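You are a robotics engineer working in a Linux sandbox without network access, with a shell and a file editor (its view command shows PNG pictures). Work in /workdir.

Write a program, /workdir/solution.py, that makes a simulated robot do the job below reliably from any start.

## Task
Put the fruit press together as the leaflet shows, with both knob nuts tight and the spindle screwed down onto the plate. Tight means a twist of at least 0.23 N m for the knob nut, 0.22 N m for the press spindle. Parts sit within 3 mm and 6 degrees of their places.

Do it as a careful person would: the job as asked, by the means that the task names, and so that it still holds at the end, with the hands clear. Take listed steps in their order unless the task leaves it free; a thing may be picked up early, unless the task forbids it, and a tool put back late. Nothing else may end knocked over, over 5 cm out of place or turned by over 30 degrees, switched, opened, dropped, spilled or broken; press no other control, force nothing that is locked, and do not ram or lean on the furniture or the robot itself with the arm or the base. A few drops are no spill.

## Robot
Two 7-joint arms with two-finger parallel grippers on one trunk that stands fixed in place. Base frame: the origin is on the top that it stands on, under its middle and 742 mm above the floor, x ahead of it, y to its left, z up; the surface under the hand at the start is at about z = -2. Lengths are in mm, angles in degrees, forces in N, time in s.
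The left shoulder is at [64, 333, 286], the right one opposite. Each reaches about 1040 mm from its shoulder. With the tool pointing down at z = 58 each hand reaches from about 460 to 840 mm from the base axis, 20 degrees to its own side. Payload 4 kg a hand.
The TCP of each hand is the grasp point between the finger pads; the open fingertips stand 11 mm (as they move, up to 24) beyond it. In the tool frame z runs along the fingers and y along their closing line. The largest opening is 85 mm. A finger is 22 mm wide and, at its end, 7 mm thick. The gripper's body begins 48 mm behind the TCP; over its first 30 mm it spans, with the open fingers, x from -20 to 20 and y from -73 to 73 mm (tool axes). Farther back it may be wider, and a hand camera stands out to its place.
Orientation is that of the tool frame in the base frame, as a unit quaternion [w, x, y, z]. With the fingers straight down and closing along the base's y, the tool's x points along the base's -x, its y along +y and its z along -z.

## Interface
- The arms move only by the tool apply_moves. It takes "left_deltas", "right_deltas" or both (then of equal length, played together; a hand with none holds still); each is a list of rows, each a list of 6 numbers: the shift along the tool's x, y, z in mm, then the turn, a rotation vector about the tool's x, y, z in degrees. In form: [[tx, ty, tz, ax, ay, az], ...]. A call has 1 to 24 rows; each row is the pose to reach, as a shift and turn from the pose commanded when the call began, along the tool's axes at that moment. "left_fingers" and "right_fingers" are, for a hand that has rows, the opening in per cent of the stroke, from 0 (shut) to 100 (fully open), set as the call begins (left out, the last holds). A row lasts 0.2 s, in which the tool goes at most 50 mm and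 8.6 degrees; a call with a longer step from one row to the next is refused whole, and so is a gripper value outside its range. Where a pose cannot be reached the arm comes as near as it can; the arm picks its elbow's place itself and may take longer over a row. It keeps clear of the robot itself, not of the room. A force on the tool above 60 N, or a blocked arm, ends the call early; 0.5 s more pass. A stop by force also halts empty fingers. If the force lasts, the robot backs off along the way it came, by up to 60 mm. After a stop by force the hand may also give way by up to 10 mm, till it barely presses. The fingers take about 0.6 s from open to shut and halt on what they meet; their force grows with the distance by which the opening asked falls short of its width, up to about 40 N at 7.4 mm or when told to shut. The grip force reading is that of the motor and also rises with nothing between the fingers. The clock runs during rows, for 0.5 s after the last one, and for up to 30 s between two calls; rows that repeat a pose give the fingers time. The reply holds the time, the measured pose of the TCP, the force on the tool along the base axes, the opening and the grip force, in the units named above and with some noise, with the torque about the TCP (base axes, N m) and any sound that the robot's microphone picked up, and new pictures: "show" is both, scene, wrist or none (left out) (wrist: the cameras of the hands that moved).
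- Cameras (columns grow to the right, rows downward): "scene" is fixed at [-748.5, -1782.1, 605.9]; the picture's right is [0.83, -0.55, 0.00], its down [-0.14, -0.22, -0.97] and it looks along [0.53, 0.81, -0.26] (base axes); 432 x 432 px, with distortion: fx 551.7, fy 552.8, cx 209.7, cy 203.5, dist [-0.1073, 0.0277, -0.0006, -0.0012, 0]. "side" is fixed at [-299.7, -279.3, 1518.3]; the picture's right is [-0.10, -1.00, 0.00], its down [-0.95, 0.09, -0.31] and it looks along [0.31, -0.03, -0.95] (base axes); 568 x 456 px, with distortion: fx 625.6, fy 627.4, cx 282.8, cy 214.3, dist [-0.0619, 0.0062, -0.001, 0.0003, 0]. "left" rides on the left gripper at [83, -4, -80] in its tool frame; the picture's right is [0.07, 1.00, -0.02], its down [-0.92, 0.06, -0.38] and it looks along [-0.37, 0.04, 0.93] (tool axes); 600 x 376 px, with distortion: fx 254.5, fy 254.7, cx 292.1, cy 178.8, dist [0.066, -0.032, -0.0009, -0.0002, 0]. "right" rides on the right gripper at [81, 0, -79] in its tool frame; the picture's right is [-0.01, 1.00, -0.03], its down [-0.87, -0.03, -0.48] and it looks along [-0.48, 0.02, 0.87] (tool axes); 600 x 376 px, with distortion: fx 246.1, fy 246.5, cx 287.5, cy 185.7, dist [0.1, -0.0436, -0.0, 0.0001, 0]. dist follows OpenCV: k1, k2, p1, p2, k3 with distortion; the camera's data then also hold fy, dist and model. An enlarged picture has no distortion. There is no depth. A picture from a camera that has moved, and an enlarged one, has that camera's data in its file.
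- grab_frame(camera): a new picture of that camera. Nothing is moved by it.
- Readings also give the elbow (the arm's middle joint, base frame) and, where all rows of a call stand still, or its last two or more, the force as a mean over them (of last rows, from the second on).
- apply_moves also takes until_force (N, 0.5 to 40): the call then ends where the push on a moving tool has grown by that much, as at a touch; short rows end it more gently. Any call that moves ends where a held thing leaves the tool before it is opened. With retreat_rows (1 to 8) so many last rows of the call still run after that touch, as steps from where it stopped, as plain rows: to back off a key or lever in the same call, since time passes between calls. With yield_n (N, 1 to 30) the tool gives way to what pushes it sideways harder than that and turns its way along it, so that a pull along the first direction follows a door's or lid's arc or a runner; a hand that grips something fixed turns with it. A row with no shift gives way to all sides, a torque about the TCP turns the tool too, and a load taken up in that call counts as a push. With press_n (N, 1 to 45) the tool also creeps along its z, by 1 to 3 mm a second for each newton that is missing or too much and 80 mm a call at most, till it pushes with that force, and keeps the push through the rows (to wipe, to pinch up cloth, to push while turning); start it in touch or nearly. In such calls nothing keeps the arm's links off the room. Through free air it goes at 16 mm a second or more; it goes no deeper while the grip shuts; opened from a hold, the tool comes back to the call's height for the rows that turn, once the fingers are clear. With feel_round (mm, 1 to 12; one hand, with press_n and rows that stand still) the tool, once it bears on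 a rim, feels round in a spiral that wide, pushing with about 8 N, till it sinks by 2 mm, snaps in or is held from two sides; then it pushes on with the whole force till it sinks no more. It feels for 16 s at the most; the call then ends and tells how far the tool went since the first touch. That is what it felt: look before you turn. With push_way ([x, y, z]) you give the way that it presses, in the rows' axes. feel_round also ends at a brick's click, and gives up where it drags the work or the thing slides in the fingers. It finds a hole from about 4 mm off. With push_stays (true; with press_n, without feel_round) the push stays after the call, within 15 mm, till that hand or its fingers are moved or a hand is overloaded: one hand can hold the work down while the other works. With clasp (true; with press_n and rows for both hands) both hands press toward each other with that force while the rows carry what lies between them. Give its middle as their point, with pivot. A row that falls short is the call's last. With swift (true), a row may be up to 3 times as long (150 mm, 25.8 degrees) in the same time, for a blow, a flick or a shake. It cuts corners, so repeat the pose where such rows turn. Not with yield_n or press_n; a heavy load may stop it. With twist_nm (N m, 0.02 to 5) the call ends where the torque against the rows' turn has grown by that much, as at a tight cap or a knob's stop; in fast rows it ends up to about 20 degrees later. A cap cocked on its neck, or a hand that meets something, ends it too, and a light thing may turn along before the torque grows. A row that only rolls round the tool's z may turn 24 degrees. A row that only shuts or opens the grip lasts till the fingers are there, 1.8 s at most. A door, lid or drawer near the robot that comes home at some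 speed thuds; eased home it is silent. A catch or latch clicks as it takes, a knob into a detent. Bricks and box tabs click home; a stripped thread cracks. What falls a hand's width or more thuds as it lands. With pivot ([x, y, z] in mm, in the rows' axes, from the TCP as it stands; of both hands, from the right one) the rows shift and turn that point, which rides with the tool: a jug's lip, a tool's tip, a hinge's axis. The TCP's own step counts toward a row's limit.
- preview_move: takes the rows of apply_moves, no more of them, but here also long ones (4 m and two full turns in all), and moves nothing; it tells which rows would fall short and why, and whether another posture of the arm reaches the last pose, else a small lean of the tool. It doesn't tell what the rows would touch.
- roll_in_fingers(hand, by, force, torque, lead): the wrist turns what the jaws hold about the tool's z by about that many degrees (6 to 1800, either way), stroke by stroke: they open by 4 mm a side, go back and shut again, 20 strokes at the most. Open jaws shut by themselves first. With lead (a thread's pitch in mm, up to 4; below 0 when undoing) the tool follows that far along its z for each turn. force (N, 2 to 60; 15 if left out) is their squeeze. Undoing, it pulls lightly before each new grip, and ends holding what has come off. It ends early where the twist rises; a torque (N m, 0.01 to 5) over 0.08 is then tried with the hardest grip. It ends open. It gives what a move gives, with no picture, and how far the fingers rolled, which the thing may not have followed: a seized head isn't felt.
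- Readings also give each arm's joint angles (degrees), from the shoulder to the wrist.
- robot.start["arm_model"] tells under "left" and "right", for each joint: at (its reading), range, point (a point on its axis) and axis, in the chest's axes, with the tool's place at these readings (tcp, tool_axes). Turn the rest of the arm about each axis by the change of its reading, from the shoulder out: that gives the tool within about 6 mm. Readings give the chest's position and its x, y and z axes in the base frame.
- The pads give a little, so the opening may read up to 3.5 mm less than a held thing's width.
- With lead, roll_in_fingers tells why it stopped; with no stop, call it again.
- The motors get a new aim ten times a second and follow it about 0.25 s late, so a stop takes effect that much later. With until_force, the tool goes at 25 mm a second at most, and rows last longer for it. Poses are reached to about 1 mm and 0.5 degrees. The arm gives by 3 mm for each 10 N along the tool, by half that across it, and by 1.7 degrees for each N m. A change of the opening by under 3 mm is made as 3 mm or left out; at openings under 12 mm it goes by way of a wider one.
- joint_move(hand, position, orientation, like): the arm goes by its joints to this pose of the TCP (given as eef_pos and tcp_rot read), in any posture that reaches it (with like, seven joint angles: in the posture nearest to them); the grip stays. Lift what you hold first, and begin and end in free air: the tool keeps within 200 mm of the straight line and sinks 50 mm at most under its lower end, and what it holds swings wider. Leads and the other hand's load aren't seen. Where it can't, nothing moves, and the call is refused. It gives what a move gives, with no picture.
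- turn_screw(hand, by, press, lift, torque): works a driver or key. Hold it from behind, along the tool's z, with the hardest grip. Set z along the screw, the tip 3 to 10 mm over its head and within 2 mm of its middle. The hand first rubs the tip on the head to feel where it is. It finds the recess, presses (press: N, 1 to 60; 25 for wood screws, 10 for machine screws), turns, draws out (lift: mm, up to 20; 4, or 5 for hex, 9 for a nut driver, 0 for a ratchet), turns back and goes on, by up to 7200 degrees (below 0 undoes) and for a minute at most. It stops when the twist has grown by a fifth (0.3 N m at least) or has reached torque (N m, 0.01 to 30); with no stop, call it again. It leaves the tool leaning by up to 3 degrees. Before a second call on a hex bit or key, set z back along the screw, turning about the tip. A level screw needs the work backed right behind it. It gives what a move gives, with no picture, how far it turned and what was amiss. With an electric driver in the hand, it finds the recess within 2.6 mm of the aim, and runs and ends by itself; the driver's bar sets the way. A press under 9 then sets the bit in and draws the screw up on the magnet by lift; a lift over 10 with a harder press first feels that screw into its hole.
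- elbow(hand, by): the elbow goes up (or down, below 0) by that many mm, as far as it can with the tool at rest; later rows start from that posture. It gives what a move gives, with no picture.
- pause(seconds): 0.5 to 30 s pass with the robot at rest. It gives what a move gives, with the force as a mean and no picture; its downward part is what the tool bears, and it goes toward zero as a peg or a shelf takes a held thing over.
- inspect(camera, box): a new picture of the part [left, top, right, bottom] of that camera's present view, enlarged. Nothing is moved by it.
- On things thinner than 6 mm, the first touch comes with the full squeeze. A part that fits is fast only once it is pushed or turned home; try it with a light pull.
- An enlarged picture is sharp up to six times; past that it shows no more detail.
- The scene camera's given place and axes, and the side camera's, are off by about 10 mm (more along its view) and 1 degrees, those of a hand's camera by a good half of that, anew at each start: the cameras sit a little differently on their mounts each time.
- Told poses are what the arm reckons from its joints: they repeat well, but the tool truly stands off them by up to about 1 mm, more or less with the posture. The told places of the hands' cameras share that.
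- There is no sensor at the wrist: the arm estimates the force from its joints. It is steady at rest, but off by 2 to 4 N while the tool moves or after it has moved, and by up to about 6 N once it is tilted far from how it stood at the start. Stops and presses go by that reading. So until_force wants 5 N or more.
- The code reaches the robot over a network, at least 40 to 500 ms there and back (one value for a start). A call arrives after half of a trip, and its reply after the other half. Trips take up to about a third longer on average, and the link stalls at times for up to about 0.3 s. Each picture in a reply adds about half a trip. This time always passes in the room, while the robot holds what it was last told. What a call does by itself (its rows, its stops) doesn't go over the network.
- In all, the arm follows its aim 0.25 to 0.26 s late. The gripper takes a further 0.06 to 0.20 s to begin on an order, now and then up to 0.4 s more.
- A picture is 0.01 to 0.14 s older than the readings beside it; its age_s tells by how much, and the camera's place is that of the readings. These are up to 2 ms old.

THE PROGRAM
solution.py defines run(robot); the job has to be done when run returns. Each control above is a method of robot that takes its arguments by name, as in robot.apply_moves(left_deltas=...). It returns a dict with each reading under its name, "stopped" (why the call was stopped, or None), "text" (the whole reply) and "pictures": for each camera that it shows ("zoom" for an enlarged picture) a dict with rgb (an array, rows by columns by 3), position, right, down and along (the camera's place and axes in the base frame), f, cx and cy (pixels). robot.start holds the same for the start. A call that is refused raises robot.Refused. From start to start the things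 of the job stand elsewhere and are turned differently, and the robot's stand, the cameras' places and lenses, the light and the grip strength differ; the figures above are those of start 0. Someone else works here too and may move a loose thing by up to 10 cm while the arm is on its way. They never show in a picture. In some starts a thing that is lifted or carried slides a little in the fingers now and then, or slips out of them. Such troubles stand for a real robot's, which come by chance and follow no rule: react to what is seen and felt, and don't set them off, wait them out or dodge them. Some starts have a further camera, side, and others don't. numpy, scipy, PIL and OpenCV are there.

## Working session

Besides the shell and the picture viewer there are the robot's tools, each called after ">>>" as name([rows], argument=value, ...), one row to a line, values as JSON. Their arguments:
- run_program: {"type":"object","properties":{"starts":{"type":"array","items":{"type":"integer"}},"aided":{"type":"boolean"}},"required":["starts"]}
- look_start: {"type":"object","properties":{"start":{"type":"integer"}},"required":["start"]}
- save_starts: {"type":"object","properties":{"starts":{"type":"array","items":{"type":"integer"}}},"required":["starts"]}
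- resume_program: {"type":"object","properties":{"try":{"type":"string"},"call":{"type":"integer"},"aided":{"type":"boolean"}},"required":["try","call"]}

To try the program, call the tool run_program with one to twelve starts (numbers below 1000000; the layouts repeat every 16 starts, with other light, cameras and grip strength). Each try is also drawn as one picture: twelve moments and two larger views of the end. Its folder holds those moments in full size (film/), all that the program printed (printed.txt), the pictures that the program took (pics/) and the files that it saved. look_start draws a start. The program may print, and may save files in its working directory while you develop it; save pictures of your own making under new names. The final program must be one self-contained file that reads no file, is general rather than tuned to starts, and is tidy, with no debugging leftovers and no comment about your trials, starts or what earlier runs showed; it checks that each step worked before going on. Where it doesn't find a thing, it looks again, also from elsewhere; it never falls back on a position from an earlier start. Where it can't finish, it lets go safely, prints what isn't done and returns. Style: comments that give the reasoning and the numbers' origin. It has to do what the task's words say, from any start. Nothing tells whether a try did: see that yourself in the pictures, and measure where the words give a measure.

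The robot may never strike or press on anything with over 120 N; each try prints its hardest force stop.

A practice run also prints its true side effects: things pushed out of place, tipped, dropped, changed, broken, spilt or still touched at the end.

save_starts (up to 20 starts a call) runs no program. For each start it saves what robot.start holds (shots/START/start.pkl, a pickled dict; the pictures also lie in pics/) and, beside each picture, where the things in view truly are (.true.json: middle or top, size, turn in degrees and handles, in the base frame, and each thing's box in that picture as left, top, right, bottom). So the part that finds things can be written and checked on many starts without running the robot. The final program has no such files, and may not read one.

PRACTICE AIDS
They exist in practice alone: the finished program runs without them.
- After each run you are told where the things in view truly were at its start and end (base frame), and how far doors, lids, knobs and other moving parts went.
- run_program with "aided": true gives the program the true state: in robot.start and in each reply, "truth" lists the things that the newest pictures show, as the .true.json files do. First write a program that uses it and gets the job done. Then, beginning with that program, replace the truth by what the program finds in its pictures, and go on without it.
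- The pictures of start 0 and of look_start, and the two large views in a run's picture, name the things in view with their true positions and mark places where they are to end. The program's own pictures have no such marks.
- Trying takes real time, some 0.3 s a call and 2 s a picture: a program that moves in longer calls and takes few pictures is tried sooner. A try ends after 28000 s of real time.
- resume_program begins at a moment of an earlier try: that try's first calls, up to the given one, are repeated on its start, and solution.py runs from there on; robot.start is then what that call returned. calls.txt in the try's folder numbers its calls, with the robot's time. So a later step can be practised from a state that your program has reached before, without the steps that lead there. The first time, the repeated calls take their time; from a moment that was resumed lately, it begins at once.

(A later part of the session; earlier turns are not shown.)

View /workdir/v/a.png

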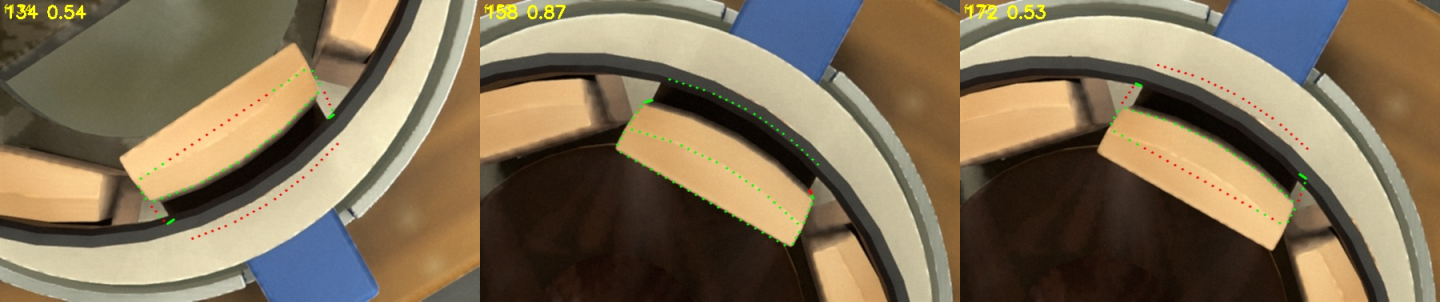

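```bash
cd /workdir && ls && wc -l src/*.py && cat mk.sh && cat ed.py && ls runs 2>/dev/null | tail -20
```

```text
__pycache__
dev
e.py
ed.py
mk.sh
mont.py
pics
runs
shots
solution.py
src
src_bak1
src_bak2
start0
truth.py
v
    92 src/10_geometry.py
    89 src/20_view.py
   140 src/30_edges.py
    81 src/40_search.py
    53 src/50_hand.py
   356 src/60_things.py
   228 src/70_arm.py
   364 src/80_bench.py
   620 src/90_job.py
  2023 total
#!/bin/bash
# mk.sh [experiment.py] : dev build ; mk.sh final : clean build
cd /workdir
if [ "$1" = final ]; then cat src/*.py > solution.py; else cat src/*.py dev/tail.py $1 > solution.py; fi
python3 -m py_compile solution.py
def sub(f,a,b,n=1):
    f='/workdir/src/'+[x for x in __import__('os').listdir('/workdir/src') if x.startswith(str(f))][0] if isinstance(f,int) else f
    s=open(f).read();assert s.count(a)>=1,('missing',a);assert n!=1 or s.count(a)==1,('many',a);open(f,'w').write(s.replace(a,b))
def between(f,a,b,new):
    f='/workdir/src/'+[x for x in __import__('os').listdir('/workdir/src') if x.startswith(str(f))][0] if isinstance(f,int) else f
    s=open(f).read();assert s.count(a)==1,(s.count(a),a);i=s.index(a);j=s.index(b,i+len(a)) if b else len(s);open(f,'w').write(s[:i]+new+s[j:])
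058_start25
058_start28
059_start20
060_start18
060_start19
060_start21
060_start23
060_start25
060_start27
060_start28
061_start25
062_start0
062_start12
062_start2
062_start3
063_start2
064_start27
065_start2
066_start27
067_start27
```

```bash
cd /workdir && cat src/90_job.py | head -420
```

```text
# ------------------------------------------------------------------------------ fitting

# A Place tells which arms may set a thing at a pose. On its way down the thing meets its
# counterpart `gate` above that pose. A loose counterpart, the `guide`, is looked at again at the
# last moment. The fingers let go `short` above the pose, after a clockwise turn by `stroke`.
# Where nothing leads a thing to the middle of its place, the place is `roomy`.
Place = namedtuple("Place", "arms pose gate guide short stroke roomy", defaults=(0, None, 0, 0, False))
Plan = namedtuple("Plan", "cost arm grip goal")


class Fitter(Bench):
    """Takes things, sets them in and screws them tight."""

    HOVER = 70  # from this far above a grip the camera sees the thing between the fingers
    TOUCH = 12  # N; three times the error of the force reading
    TIGHT = 0.3  # N m; what is asked, and 0.07 for the drift of the reading's zero

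    def __init__(self, robot):
        super().__init__(robot)
        self.tried = Counter()

    @staticmethod
    def approach(thing, arm, grip):
        """Grips from much the same side count as one when it comes to trying another."""
        return thing, arm, round((thing.pose @ grip.pose).yaw / 60) % 6

    def plans(self, thing, place, ghosts=()):
        """All ways to take a thing and set it at a place, best first."""
        turns = range(0, 360, 360 // thing.symmetry if thing.symmetry and not place.stroke else 20)
        plans = []
        for arm in place.arms:
            obstacles, known = self.obstacles(arm, thing), {}

            def setting(pose, opening):
                key = tuple(np.round(np.r_[pose.p, 100 * pose.R[:, 0]]))
                if key not in known:
                    known[key] = self.effort(arm, pose, opening, max(place.gate + 25, self.HOVER), [*obstacles, *ghosts])
                return known[key]
            for grip in thing.grips():
                start = thing.pose @ grip.pose
                taking = (self.effort(arm, start, grip.opening, max(thing.rise + 30, self.HOVER), obstacles) + grip.cost
                          + 4 * self.tried[self.approach(thing, arm, grip)] + 7 * self.arms.index(arm))
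                for goal in map(place.pose.spun, turns if taking < np.inf else ()):
                    cost = taking + max(setting(goal.raised(place.short).spun(-angle) @ grip.pose, grip.opening)
                                        for angle in range(0, place.stroke + 1, 20))
                    if cost < np.inf:
                        spin = abs(arm.joints(goal.raised(place.short) @ grip.pose)[6] - arm.joints(start)[6])
                        plans.append(Plan(cost + spin / 200, arm, grip, goal))
        return sorted(plans, key=lambda plan: plan.cost)

    def choose(self, thing, place):
        """The best plan with a clear way to the thing and on to its place, or None."""
        checked = Counter()
        for plan in self.plans(thing, place):
            side = self.approach(thing, plan.arm, plan.grip)
            checked[side] += 1
            if checked[side] > 2:
                continue
            double, start = copy(plan.arm), thing.pose @ plan.grip.pose
            double.imagine(double.station(0), plan.grip.opening)
            if self.route(double, start.raised(self.HOVER), plan.grip.opening):
                double.imagine(start.raised(thing.rise + 30), plan.grip.width, thing, plan.grip.pose.inverse())
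                if self.route(double, plan.goal.raised(place.gate + 25) @ plan.grip.pose, plan.grip.width):
                    return plan
            self.tried[side] += 1
        return None

    def take(self, thing, plan):
        arm, grip = plan.arm, plan.grip
        self.tried[self.approach(thing, arm, grip)] += 1
        self.travel(arm, (thing.pose @ grip.pose).raised(self.HOVER), grip.opening)
        for reach, height in ((8, 38), (3, 0)):
            if not self.confirm(arm, thing, reach):
                self.refind(thing)
                raise Trouble(f"the {thing.name} had to be looked for")
            arm.go((thing.pose @ grip.pose).raised(height), 5, until_force=self.TOUCH)
        arm.trim(thing.pose @ grip.pose, 0.8)
        arm.shut(thing, grip)
        arm.load, arm.grip, arm.hold, thing.stood = thing, grip, arm.pose.inverse() @ thing.pose, thing.pose
        arm.go(arm.aim.raised(thing.rise + 30), 10)
        self.confirm_hold(arm)

    def skim(self, arm, goal):
        """Carries the load toward a goal as far as it can stay low over the table."""
        for angles in np.linspace(arm.joints(goal), arm.angles, 20):
            over = arm.links(angles)[2]
            stop = Pose((*over.p[:2], arm.aim.p[2]), arm.aim.R).spun(over.yaw - arm.aim.yaw)
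            if apart(stop.p, arm.aim.p) < 60:
                break
            if arm.strain(stop) < np.inf and self.gaps(arm, stop, arm.opening, self.obstacles(arm)).min() > 35:
                double = copy(arm)
                double.imagine(stop, arm.opening, arm.load, arm.hold)
                if self.route(arm, stop, arm.opening, low=True) and self.route(double, goal, arm.opening):
                    self.travel(arm, stop, low=True)
                    break

    def put(self, arm, place):
        """Sets the load in and lets go. If it catches on a rim, it is lifted and tried again,
        first as it is then seen, next a little to each side, and most of all along the line of sight."""
        thing, guide = arm.load, place.guide or Thing(Pose())
        seat = guide.pose.inverse() @ place.pose

        def above(height):
            return (guide.pose @ seat).raised(height) @ arm.hold.inverse()
        if thing.tumbles:
            self.skim(arm, above(place.gate + 25))
        self.travel(arm, above(place.gate + 25))
        self.confirm_hold(arm)
        for along, across in ((0, 0), (0, 0), (1.3, 0), (-1.3, 0), (0, 1), (0, -1), (2.6, 0), (-2.6, 0)):
            arm.go(above(place.gate + 4), 6)
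            if place.guide:
                self.confirm(arm, guide)
            self.confirm_hold(arm)
            arm.trim(above(place.gate + 4).shifted(thing.play * turn(z=arm.aim.yaw) @ (along, across, 0)))
            if (self.catch if place.stroke else self.sink)(arm, place._replace(pose=guide.pose @ seat)):
                self.release(arm, arm.grip.opening)
                thing.pose = upright((*(guide.pose @ seat).p[:2], thing.pose.p[2] if place.stroke else
                                      (guide.pose @ seat).p[2]), thing.pose.yaw)
                return
        raise Trouble(f"the {thing.name} doesn't go in")

    def sink(self, arm, place):
        """Lowers the load till it bears on something; True if that is as deep as it should be."""
        def height():
            return arm.load.pose.p[2] - place.pose.p[2] - place.short
        arm.follow(arm.way(arm.aim.raised(-height() - 5), 3), until_force=self.TOUCH)
        if height() < arm.load.slack:
            self.confirm_hold(arm)  # it might have stayed on the rim while the fingers slid on
        if height() >= arm.load.slack:
            return False
        if place.roomy:  # the arm gives sideways as it bears down
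            arm.trim(place.pose.raised(height() + 1) @ arm.hold.inverse())
        return True

    def catch(self, arm, place):
        """Drops a thread into its lead-in and turns it under a light push; True if it then
        holds against a pull."""
        thing, start = arm.load, arm.aim
        push = dict(press_n=8, push_way=(-arm.aim.R[2]).tolist())
        arm.follow([arm.aim] * int(5 + 3 * place.gate), **push)
        axis, step = Pose(place.pose.p), 20 if start.lean > 179.9 else 8
        turns = [axis.spun(-angle) @ axis.inverse() for angle in np.linspace(0, place.stroke, 2 + place.stroke // step)]
        arm.follow([about @ arm.aim for about in turns[1:]], **push)
        # The push has left the robot's aim about 3 mm too deep, so 8 mm up pull with some 15 N.
        depth = arm.pose.p[2]
        arm.follow([arm.aim.raised(z) for z in (2, 4, 6, 8, 8, 8)])
        if arm.pose.p[2] < depth + 2:
            return True
        arm.go(turns[-1] @ start, 4)
        arm.follow([about @ start for about in turns[::-1]])
        return False

    def release(self, arm, opening):
        arm.load = None
        arm.set_fingers(opening)
        arm.go(arm.aim.raised(self.HOVER), 12)

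    def stopovers(self, thing):
        """Places to set a thing down meanwhile. A stave stands only in the rack. The table is
        known to be bare only between the parts of the kit and right beside the thing."""
        if isinstance(thing, (Stave, Spindle)):
            seats = [other.stood for other in self.things if type(other) is type(thing)
                     and self.vacant(other.stood.p, *(t for t in self.things if type(t) is not type(thing)))]
            return [Place(self.arms, seat.spun(angle), thing.rise - 10) for seat in [thing.pose] + seats for angle in (0, 180)]
        grid = np.vstack([self.between[::4], *[upright((*thing.pose.p[:2], self.table), angle)([(25, 0, 0), (50, 0, 0)])
                                               for angle in range(0, 360, 30)]])
        options = []
        for yaw in range(0, 360 // thing.symmetry, 30) if thing.symmetry else [0]:
            cover = grid[:, None] + upright((0, 0, 0), yaw)(np.vstack([thing.rims() * (k, k, 0) for k in (0, 0.5, 1)])[::2])
            room = np.min([other.distance(cover).min(1) for other in self.obstacles(self.arms[0], thing)], axis=0)
            worth = np.minimum(room, 40) - np.abs(np.linalg.norm(grid - self.arms[0].foot, axis=1) - 420) / 10
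            free = room > 8
            while free.any():
                best = np.flatnonzero(free)[worth[free].argmax()]
                options.append((worth[best], upright(grid[best], yaw)))
                free &= apart(grid, grid[best]) > 60
        return [Place(self.arms, pose) for _, pose in sorted(options, key=lambda option: -option[0])]

    def carry(self, thing, place):
        """Brings a thing to a place, by way of a stopover if no grip suits both ends."""
        plan, double = self.choose(thing, place), copy(thing)
        for stopover in () if plan else self.stopovers(thing):
            double.pose = stopover.pose
            if self.choose(double, place) and self.choose(thing, stopover):
                self.carry(thing, stopover)
                plan = self.choose(thing, place)
                break
        if not plan:
            raise Trouble(f"no grip on the {thing.name} suits its place")
        self.take(thing, plan)
        self.put(plan.arm, place._replace(pose=plan.goal))
        return plan.arm

    def arrived(self, thing, pose):
        """Whether a thing is at a pose already. A lost one is looked for there, then all round."""
        last = thing.pose
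        if thing.lost and apart(last.p, pose.p) < 15:
            thing.pose = upright(pose.p, last.yaw)
            arm, poses = self.lookouts(pose.p + thing.height * UP, 260)
            self.travel(arm, poses[0], STROKE)
            thing.lost = not self.confirm(arm, thing, 4)
        if thing.lost:
            thing.pose = upright((*last.p[:2], thing.stood.p[2]), last.yaw)
            self.refind(thing)
            thing.lost = False
        return apart(thing.pose.p, pose.p) < 15

    def install(self, thing, place):
        """Brings a thing to its place, unless it is already there, and sees that it sits there."""
        if not self.arrived(thing, place.pose) and not self.confirm(self.carry(thing, place), thing, 4):
            thing.lost = True
            raise Trouble(f"the {thing.name} isn't seen in its place")

    def tighten(self, thing, seat):
        """Screws a caught thread down to the height `seat` in half turns, and tight."""
        arm, pitch, idle = self.arms[0], thing.PITCH * self.scale, []
        grip = min(thing.grips(), key=lambda grip: (grip.cost, abs(grip.pose.yaw)))
        azimuth = bearing(thing.pose.p - arm.foot)
        for stroke in range(30):
            # Each stroke ends with the camera a quarter turn clockwise from the arm's plane.
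            angle = 150 + wrap(thing.pose.yaw - azimuth - 60, 180) if thing.symmetry or stroke else 180
            thing.pose = upright(thing.pose.p, azimuth - 90 + angle)
            # A stop comes 0.25 s late, so the last stretch is turned slowly. Rolling makes the
            # elbow drift, and only rolling back at the same rate undoes that.
            step = 22.5 if thing.pose.p[2] - pitch * angle / 360 > seat + 1.5 else 5
            if stroke == 0 or abs(arm.angles[2]) > 135:
                self.travel(arm, (thing.pose @ grip.pose).raised(38), grip.opening)
            else:
                arm.roll(30 - (thing.pose.yaw - arm.aim.yaw + 30) % 360, step)
            pose, seen = self.measure(arm, thing, (0, 0, 1.5, 0, 0, 3 * bool(thing.symmetry)), 4)
            if seen > self.SEEN:
                thing.pose = pose
            arm.go(thing.pose @ grip.pose, 6)
            idle = idle or [arm.torque[2]]
            arm.shut(thing, grip)
            start, tight = arm.pose.yaw, False
            if arm.roll(angle, step, pitch, twist_nm=0.4):
                tight = self.bites(arm, thing, np.median(idle))
            else:
                idle.append(arm.torque[2])  # what a free-running thread reads
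            turned = (start - arm.pose.yaw + 30) % 360 - 30
            thing.pose = thing.pose.spun(-turned).raised(-pitch * turned / 360)
            if tight:
                self.release(arm, grip.opening)
                if thing.pose.p[2] > seat + 3:
                    raise Trouble(f"the {thing.name} is fast {thing.pose.p[2] - seat:.0f} mm above its seat")
                return
            arm.set_fingers(grip.opening)
            if thing.DUCK:
                arm.go(arm.aim.raised(thing.DUCK), 16)
        raise Trouble(f"the {thing.name} doesn't come tight")

    def bites(self, arm, thing, idle):
        """Turns on in small steps; True once the mean of the latest twists is above TIGHT
        by twice its standard error."""
        twists = []
        for _ in range(25):
            arm.follow([arm.aim @ upright((0, 0, 0), thing.CREEP)] * 2)
            twists.append(arm.torque[2] - idle)
            if any(np.mean(twists[-n:]) > self.TIGHT + 2 * thing.SCATTER / np.sqrt(n) for n in range(3, len(twists) + 1)):
                print('twists', np.array(twists))
                return True
        return False

    def back_off(self):
        """Puts back what a hand still holds, and brings the hands up into free air."""
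        for arm in self.arms:
            if not arm.load and not arm.parked:
                arm.set_fingers(max(arm.opening + 8, 20))
            higher = arm.aim.raised(30 if arm.load else self.HOVER)
            if arm.aim.p[2] < 350 and arm.strain(higher) < np.inf:
                arm.go(higher, 6)
            if arm.load:
                self.put(arm, Place([arm], arm.load.stood, arm.load.rise - 10))

    def let_go(self):
        """Lowers what could not be put anywhere until it rests, so that it doesn't fall."""
        for arm in self.arms:
            if arm.load:
                arm.follow(arm.way(arm.aim.raised(self.table - arm.load.pose.p[2]), 5), until_force=self.TOUCH)
                self.release(arm, arm.grip.opening)


# ------------------------------------------------------------------------------ the job

class Job(Fitter):
    """The leaflet's steps. Each may be called again after it has run into trouble."""

    # The slot at the tab comes first. Those next to the posts follow while there is still
    # room for the fingers beside them.
    SLOTS = (0, 90, 270, 180, 45, 315, 135, 225)
    SHOULDERS = Ring.TOP + Stave.SHOULDER - Stave.TENON  # their height above the ring's foot

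    def steps(self):
        return [("finding the parts", self.lay_out), ("the stave ring", self.set_ring),
                *[(f"stave {number + 1}", partial(self.set_stave, number)) for number in range(8)],
                ("the hoop", self.set_hoop), ("the plate", self.set_plate), ("the beam", self.set_beam),
                *[(f"knob nut {number + 1}", partial(self.set_nut, number)) for number in range(2)],
                ("the spindle", self.set_spindle)]

    def lay_out(self):
        self.survey()
        self.find_leaflet()
        self.gauge_posts()
        self.ring, self.beam, self.plate, self.hoop, rack, block = map(self.find, (Ring, Beam, Plate, Hoop, Rack, Block))
        self.staves = [Stave(rack.at(*seat), self.scale) for seat in Rack.SEATS]
        self.things += self.staves
        self.nuts = [self.find(Nut), self.find(Nut)]
        self.spindle = self.find(Spindle, lambda points: block.distance(points) < -32 * self.scale, 6)
        self.map_table()

    def gauge_posts(self):
        """The two studs fix the press's place, the table's height and the kit's scale far better
        than the views from afar do."""
        arm, poses = self.lookouts(self.press.pose.p, 400)
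        for pose in poses:
            self.travel(arm, pose, STROKE)
            if self.confirm(arm, self.press, 8):
                break
        else:
            raise Trouble("the press base isn't where it seemed to be")
        self.studs = [Stud(self.press.at(0, y, Press.STUD), self.scale) for y in Press.POSTS]
        for stud in self.studs:
            if not self.pinpoint(stud, lambda yaw: Pose(stud.pose.p + 35 * UP, hand_axes(yaw))):
                raise Trouble("a post's stud isn't seen")
        first, second = (stud.pose.p for stud in self.studs)
        scale = apart(first, second) / np.ptp(Press.POSTS)
        print('studs', first, second, scale, self.table, self.scale)
        if abs(scale - self.scale) > 0.02 or abs(first[2] - second[2]) > 1.2:
            raise Trouble("the studs, as they are seen, wouldn't suit the beam")
        self.scale = self.press.scale = scale
        self.press.pose = upright((first + second) / 2 - Press.STUD * scale * UP, bearing(second - first) - 90)
        self.table = self.press.pose.p[2]

    def on_axis(self, z, gate, **more):
        """A place on the press's axis. Only the main arm has measured where that is."""
        return Place(self.arms[:1], self.press.at(z=z), gate * self.scale, **more)

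    def slot(self, angle):
        pose = self.ring.at(*Ring.SLOTS * heading(angle)[:2], Ring.TOP - Stave.TENON, angle)
        return Place(self.arms, pose, Stave.TENON * self.scale, self.ring)

    def set_ring(self):
        place = self.on_axis(Press.FLOOR, Press.RIM - Press.FLOOR, roomy=True)
        self.install(self.ring, place._replace(arms=self.arms))  # the pan has play enough for either arm

    def sort_staves(self, first):
        """Shares the staves that are left out to the free slots so that the wrists have the
        easiest time. One that no grip suits as yet waits for its neighbours to go."""
        staves, places = self.staves[first:], [self.slot(angle) for angle in self.SLOTS[first:]]
        ghosts = [Stave(place.pose, self.scale) for place in places]
        costs = [[min([plan.cost for plan in self.plans(stave, place, ghosts[:number])], default=500 - 20 * number)
                  for stave in staves] for number, place in enumerate(places)]
        self.staves[first:] = [staves[index] for index in linear_sum_assignment(costs)[1]]

    def set_stave(self, number):
        place = self.slot(self.SLOTS[number])
        if not self.arrived(self.staves[number], place.pose):
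            self.sort_staves(number)
        self.install(self.staves[number], place)

    def handiest(self, arm, poses, opening, dislikes=0.0, touched=None):
        """The one of these poses that the arm takes most easily from where it is."""
        obstacles = self.obstacles(arm, *(touched or [self.hoop, *self.staves]))
        costs = np.array([self.effort(arm, pose, opening, 0, obstacles) for pose in poses]) + dislikes
        if min(costs) == np.inf:
            raise Trouble("the hand has no room over the press")
        return poses[np.argmin([cost if cost == np.inf else cost + abs(arm.joints(pose)[6] - arm.angles[6]) / 50
                                for cost, pose in zip(costs, poses)])]

    def overlook(self, point, distance):
        """Brings the main arm's camera straight above a point."""
        arm = self.arms[0]
        self.travel(arm, self.handiest(arm, [arm.facing(point, distance, yaw) for yaw in range(0, 360, 15)], STROKE), STROKE)

    def set_hoop(self):
        """The inner finger meets the staves' tops when the hoop has only just passed their
        bevels, so it is let go there."""
        seat = self.ring.at(z=self.SHOULDERS)
        if not self.arrived(self.hoop, seat):
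            self.carry(self.hoop, Place(self.arms, seat, (Stave.TOP - Stave.SHOULDER) * self.scale, short=25 * self.scale))
        self.true_basket(1.0)

    def true_basket(self, first_leeway):
        """The hoop is a push fit, and the loose staves let it tip. So its highest side is pressed
        down, harder if need be, and hoop and ring are brought to the middle, by turns."""
        arm, hoop, ring = self.arms[0], self.hoop, self.ring
        seat, force, wipe = self.press.at(z=Press.FLOOR + self.SHOULDERS), 24, False
        ring.filled, slots = True, [Ring.SLOTS * self.scale * heading(angle) for angle in self.SLOTS]
        for leeway in np.linspace(first_leeway, 2.0, 18):  # of the 3 mm that are allowed
            self.see_basket(arm, seat)
            height, slope = hoop.pose.p[2] - seat.p[2], -hoop.radius * hoop.pose.R[:2, 2]
            middle = upright((*ring.pose.p[:2], seat.p[2]), ring.pose.yaw)
            astray, adrift = apart(hoop.pose.p, middle.p), max(apart(middle(slot), seat(slot)) for slot in slots)
            print('hoop', hoop.pose.p - seat.p, slope, (ring.pose.p - seat.p)[:2], round(ring.pose.yaw - seat.yaw, 1))
            if height + np.linalg.norm(slope) > 2.5:
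                self.press_hoop(arm, middle, bearing(slope), force)
                force = min(force + 6, 40)
            elif height - np.linalg.norm(slope) < -3:
                self.pinch_basket(arm, middle, bearing(slope), rock=4)
            elif max(adrift, 0.72 * astray, apart(hoop.pose.p, seat.p) - 0.4) < leeway:
                top, plumb = self.leaning_stave(arm)
                print('lean', top - plumb, round(wrap(bearing(top - middle.p) - middle.yaw)))
                if apart(top, plumb) < leeway + 1.2:  # its middle is off by half of that
                    return
                self.wipe_stave(arm, top, plumb)
            elif 0.72 * astray < leeway:  # ring and hoop share what is left between them
                self.centre_basket(arm, seat.shifted((middle.p - hoop.pose.p) * (0.3, 0.3, 0)))
            else:
                wipe = not wipe and astray < 3.8 * self.scale  # beyond that, it hangs over the shoulders
                if wipe:
                    self.wipe_hoop(arm, middle)
                else:
                    self.pinch_basket(arm, middle, bearing(middle.p - hoop.pose.p))
        raise Trouble("the hoop doesn't settle on the staves' shoulders")

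    def see_basket(self, arm, seat):
        """The hoop's tilt takes views from all round, and so does what shows of the ring."""
        self.overlook(seat.p, 270)
        self.hoop.pose, stances = seat, [arm.aim.shifted(55 * heading(seat.yaw + a)) for a in (0, 120, 240)]
```

```bash
cd /workdir && sed -n 420,620p src/90_job.py
```

```text
        self.hoop.pose, stances = seat, [arm.aim.shifted(55 * heading(seat.yaw + a)) for a in (0, 120, 240)]
        guesses = [(*(aside * heading(a))[:2], z, *(tip * heading(a + 90))) for z in (-3, 8, 19)
                   for aside, tip, a in [(0, 0, 0), *product([6], (2, 12), self.SLOTS)]]
        pose, seen = self.measure(arm, self.hoop, (3, 3, 6, 5, 5, 0), 6, seat, np.array(guesses), stances)
        if seen < self.SEEN:
            raise Trouble("the hoop isn't seen round the staves")
        self.hoop.pose, self.ring.pose = pose, self.press.at(z=Press.FLOOR)
        self.ring.pose, seen = self.measure(arm, self.ring, (2, 2, 0.3, 0, 0, 2), 5, stances=stances[::-1])
        if seen < 0.75 * self.SEEN:  # much of it lies in deep shade
            raise Trouble("the ring isn't seen under the staves")

    def leaning_stave(self, arm):
        """The top of the stave that leans most, and where it would be if that stood plumb."""
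        tops = []
        for stave, angle in zip(self.staves, self.SLOTS):
            stave.pose = self.slot(angle).pose
            pose, seen = self.measure(arm, stave, (0.3, 0.3, 0.5, 1.5, 1.5, 1.5), 5)
            tops.append([p(stave.height * UP) for p in (pose if seen > self.SEEN else stave.pose, stave.pose)])
        return max(tops, key=lambda pair: apart(*pair))

    @contextmanager
    def touching(self, arm, poses, opening, dislikes=0.0):
        """Holds the fingertips just over the handiest of these poses, gives that pose, and
        afterwards lifts them straight off."""
        touch = self.handiest(arm, poses, opening, dislikes)
        self.travel(arm, touch.raised(50), opening)
        arm.go(touch.raised(10), 12)
        yield touch
        print('pressed', round(wrap(bearing(touch.p - self.ring.pose.p) - self.ring.pose.yaw)), arm.pose.p - touch.p, arm.force)
        for _ in range(2):  # the first time, the rows count from an aim that is still too deep
            arm.follow(arm.way(Pose((*arm.pose.p[:2], touch.p[2] + 50), touch.R), 10))

    def astride(self, arm, side):
        """Touching the hoop's rim, astride the stave that is nearest to a side."""
        hoop, opening, poses, dislikes = self.hoop, 34 * self.scale + 5, [], []
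        for slot, half in product(self.ring.pose.yaw + np.array(self.SLOTS), (0, 180)):
            # From 53 outward, the fingertips cover the rim and miss the corners of the next staves.
            rim = hoop.pose(hoop.pose.R.T @ heading(slot) * (53, 53, 0) * self.scale + hoop.height * UP)
            poses.append(Pose(rim + 11 * heading(slot) + fingertip(opening) * UP, hand_axes(slot + half)))
            dislikes.append(abs(wrap(slot - side)))
        return self.touching(arm, poses, opening, dislikes)

    def press_hoop(self, arm, middle, side, force):
        """The fingertips draw the hoop to the middle on the way down, or its far side would miss the shoulders."""
        with self.astride(arm, side) as touch:
            drop = touch.p[2] - fingertip(arm.opening) - self.hoop.height - middle.p[2]
            drawn = touch.shifted((middle.p - self.hoop.pose.p) * (1, 1, 0) * np.clip(drop / 10, 0, 1))
            corners = [arm.aim, touch.raised(-1), drawn.raised(-2 - max(drop, 0) / 3),
                       drawn.raised(-drop - 0.3 * force)]  # the arm gives by 0.3 mm a newton
            arm.follow([pose for a, b in zip(corners, corners[1:]) for pose in arm.way(b, 2.5, a)], until_force=force)

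    @staticmethod
    def wipe(arm, touch, way, force):
        """Bears down, and then along a way. Friction holds the hand back, so the aim is moved on
        by what is still missing."""
        arm.go(touch.raised(2), 12)
        arm.follow([arm.aim] * 6, press_n=force)
        for _ in range(5):
            miss = (touch.p + way - arm.pose.p) * (1, 1, 0)
            if np.linalg.norm(miss) < 0.5:
                break
            arm.follow([arm.aim.shifted(share * miss) for share in (0.2, 0.4, 0.6, 0.8, 0.8)], press_n=force)

    def wipe_hoop(self, arm, middle):
        """Holds down the side that stands out and wipes it inward, 1 mm further for the staves' play."""
        way = (middle.p - self.hoop.pose.p) * (1, 1, 0)
        with self.astride(arm, bearing(-way)) as touch:
            self.wipe(arm, touch, way + unit(way), 15)

    def wipe_stave(self, arm, top, plumb):
        """The hoop's friction may keep a stave aslant, so the shut fingers wipe its top into place."""
        poses = [Pose(top - slanted(fingertip(0), yaw, tilt), hand_axes(yaw, tilt))
                 for yaw, tilt in product(range(0, 360, 15), (0, -15, 15))]
        with self.touching(arm, poses, 0, [180 - pose.lean for pose in poses]) as touch:
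            self.wipe(arm, touch, (plumb - top) * (1, 1, 0), 15)

    def pinch_basket(self, arm, middle, side, rock=0):
        """Pinching a stave against the hoop stands both upright in the hand's middle.
        Rocking it outward in its slot lifts the hoop's far side over the shoulders."""
        slots = [(slot, half) for slot in self.SLOTS if slot % 180 != 90 for half in (90, -90)]  # not at the posts
        grips = [self.hoop.pinch(55.1 * heading(slot) + 6 * UP, slot + half, 0, 14.2, 26) for slot, half in slots]
        goal = self.handiest(arm, [middle @ grip.pose for grip in grips], grips[0].opening,
                             [abs(wrap(middle.yaw + slot - side)) for slot, _ in slots])
        self.travel(arm, goal.raised(self.HOVER), grips[0].opening)
        arm.go(goal, 5, until_force=self.TOUCH)
        arm.trim(goal)
        arm.set_fingers(0)
        if rock:
            tenon = self.slot(bearing(goal.p - middle.p) - middle.yaw).pose.raised(Stave.TENON * self.scale)
            arm.follow([tenon @ Pose(R=turn(y=rock * share)) @ tenon.inverse() @ arm.aim
                        for share in np.minimum(np.r_[1:8, 7:-1:-1, 0] / 4, 1)])
        print('pinched', round(wrap(bearing(goal.p - middle.p) - middle.yaw)), rock, arm.pose.p - goal.p, arm.opening, arm.force)
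        self.release(arm, grips[0].opening)

    def centre_basket(self, arm, seat):
        """The ring has more play in the pan than is allowed, so it is slid to the middle by its tab.
        Where the leaflet leaves no room for that, a stave pulls it along, further by its play."""
        ring, way = self.ring, (seat.p - self.ring.pose.p) * (1, 1, 0)
        grips = [ring.pinch((94, 0, 13), yaw, tilt, 22, 14) for yaw in (0, 180) for tilt in range(-20, 21, 5)]
        try:
            goal = self.handiest(arm, [ring.pose @ grip.pose for grip in grips], grips[0].opening,
                                 [grip.cost for grip in grips], [ring])
        except Trouble:
            self.pinch_basket(arm, seat.shifted(Stave.play * unit(way)), bearing(way))
            return
        self.travel(arm, goal.raised(self.HOVER), grips[0].opening)
        arm.go(goal, 5, until_force=self.TOUCH)
        arm.trim(goal)
        arm.shut(ring, grips[0])
        print('pinched', 'tab', arm.pose.p - goal.p, arm.opening, arm.force)
        middle = arm.pose.inverse()(ring.pose.p)
        goal = upright(ring.pose.p + way, seat.yaw) @ ring.pose.inverse() @ arm.pose
        for _ in range(6):  # joints and ring stick, so the aim is moved on by what is still missing
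            if max(apart(goal.p, arm.pose.p), apart(goal(middle), arm.pose(middle))) < 0.3:
                break
            skew = turn_vector(goal.R @ arm.pose.R.T)[2]
            arm.follow([arm.aim.shifted(0.7 * (goal.p - arm.pose.p)).spun(0.7 * skew)] * 2)
        self.release(arm, grips[0].opening)

    def set_plate(self):
        """The plate has play in the basket, so it is set again until it is under the spindle."""
        arm, place = self.arms[0], self.on_axis(Press.FLOOR + Ring.TOP, Stave.TOP - Stave.TENON, roomy=True)
        for leeway in np.linspace(1.0, 2.0, 5):
            if self.arrived(self.plate, place.pose):
                self.plate.pose = Pose((*self.plate.pose.p[:2], place.pose.p[2]))
                self.true_basket(1.6)  # it may have brushed the staves
                seen = self.pinpoint(self.plate, partial(arm.facing, place.pose.p, 300))
                print('plate', seen, self.plate.pose.p - place.pose.p)
                if seen and apart(self.plate.pose.p, place.pose.p) < leeway:
                    return
            self.carry(self.plate, place)
        raise Trouble("the plate doesn't stay in the basket's middle")

    def set_beam(self):
        self.install(self.beam, self.on_axis(Press.SHOULDER, Press.STUD - Press.SHOULDER))

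    def screw(self, thing, mouth, seat):
        """Starts a thread at its mouth, unless it is already there, and runs it down to a seat."""
        lead_in = thing.LEAD_IN * self.scale
        if not self.arrived(thing, mouth.raised(-lead_in)):
            self.carry(thing, Place(self.arms[:1], mouth.raised(-lead_in), lead_in, stroke=180))
        self.tighten(thing, seat.p[2])

    def set_nut(self, number):
        nut, mouth = self.nuts[number], self.studs[number].pose
        for _ in range(6):
            if self.arrived(nut, mouth.raised(-Nut.LEAD_IN)) or self.stands_upright(nut):
                self.screw(nut, mouth, self.press.at(z=Press.SHOULDER + Beam.TOP))
                return
            self.tip_up(nut)
        raise Trouble("the knob nut doesn't come to stand upright")

    def stands_upright(self, nut):
        """Only from aslant does an overturned nut differ from an upright one."""
        (arm, poses), views = self.lookouts(nut.pose.p, 200, 45), []
        for pose in poses:
            self.travel(arm, pose, STROKE)
            views.append(arm.zoom(nut.pose(nut.rims()), 15))
        if not (views and self.recognise(nut, views)):
            nut.lost = True
            raise Trouble("the knob nut has to be looked for")
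        nut.lay(nut.roll or None)
        return not nut.roll

    def tip_up(self, nut):
        """Sets an overturned nut on its side, and one that lies on its side aslant by 35 degrees,
        from where it rocks onto its boss. The hand can't lean far enough to do both at once."""
        lean = nut.rolled(90 if nut.roll == 180 else 35) @ nut.rolled(nut.roll).inverse()
        places = [place._replace(pose=place.pose @ Pose(self.scale * lean.p, lean.R)) for place in self.stopovers(nut)]
        for place in places + places[:1]:  # if none suits, the best one is reached by a stopover
            nut.pose = nut.pose.spun(0 if nut.symmetry else 50)  # an overturned one may be tipped any way
            if self.choose(nut, place):
                break
        self.carry(nut, place)
        nut.lost = True

    def set_spindle(self):
        self.screw(self.spindle, self.press.at(z=Press.SHOULDER + Beam.BUSH),
                   self.press.at(z=Press.FLOOR + Ring.TOP + Plate.TOP))

    def work(self, name, step, tries=6):
        """Tries a step until it has worked; False if it never does."""
        for number in range(tries):
            try:
                if number:
                    self.back_off()
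                step()
                return True
            except (Trouble, self.robot.Refused) as trouble:
                print(f"Trouble with {name}: {trouble}")
        return False


def run(robot):
    job = Job(robot)
    steps = job.steps()
    while steps and job.work(*steps[0]):
        del steps[0]
    if not job.work("clearing the hands", job.back_off, 1):
        job.work("letting go", job.let_go, 1)
    print("Not done: " + ", ".join(name for name, _ in steps) if steps else "The press is put together and tight.")
```

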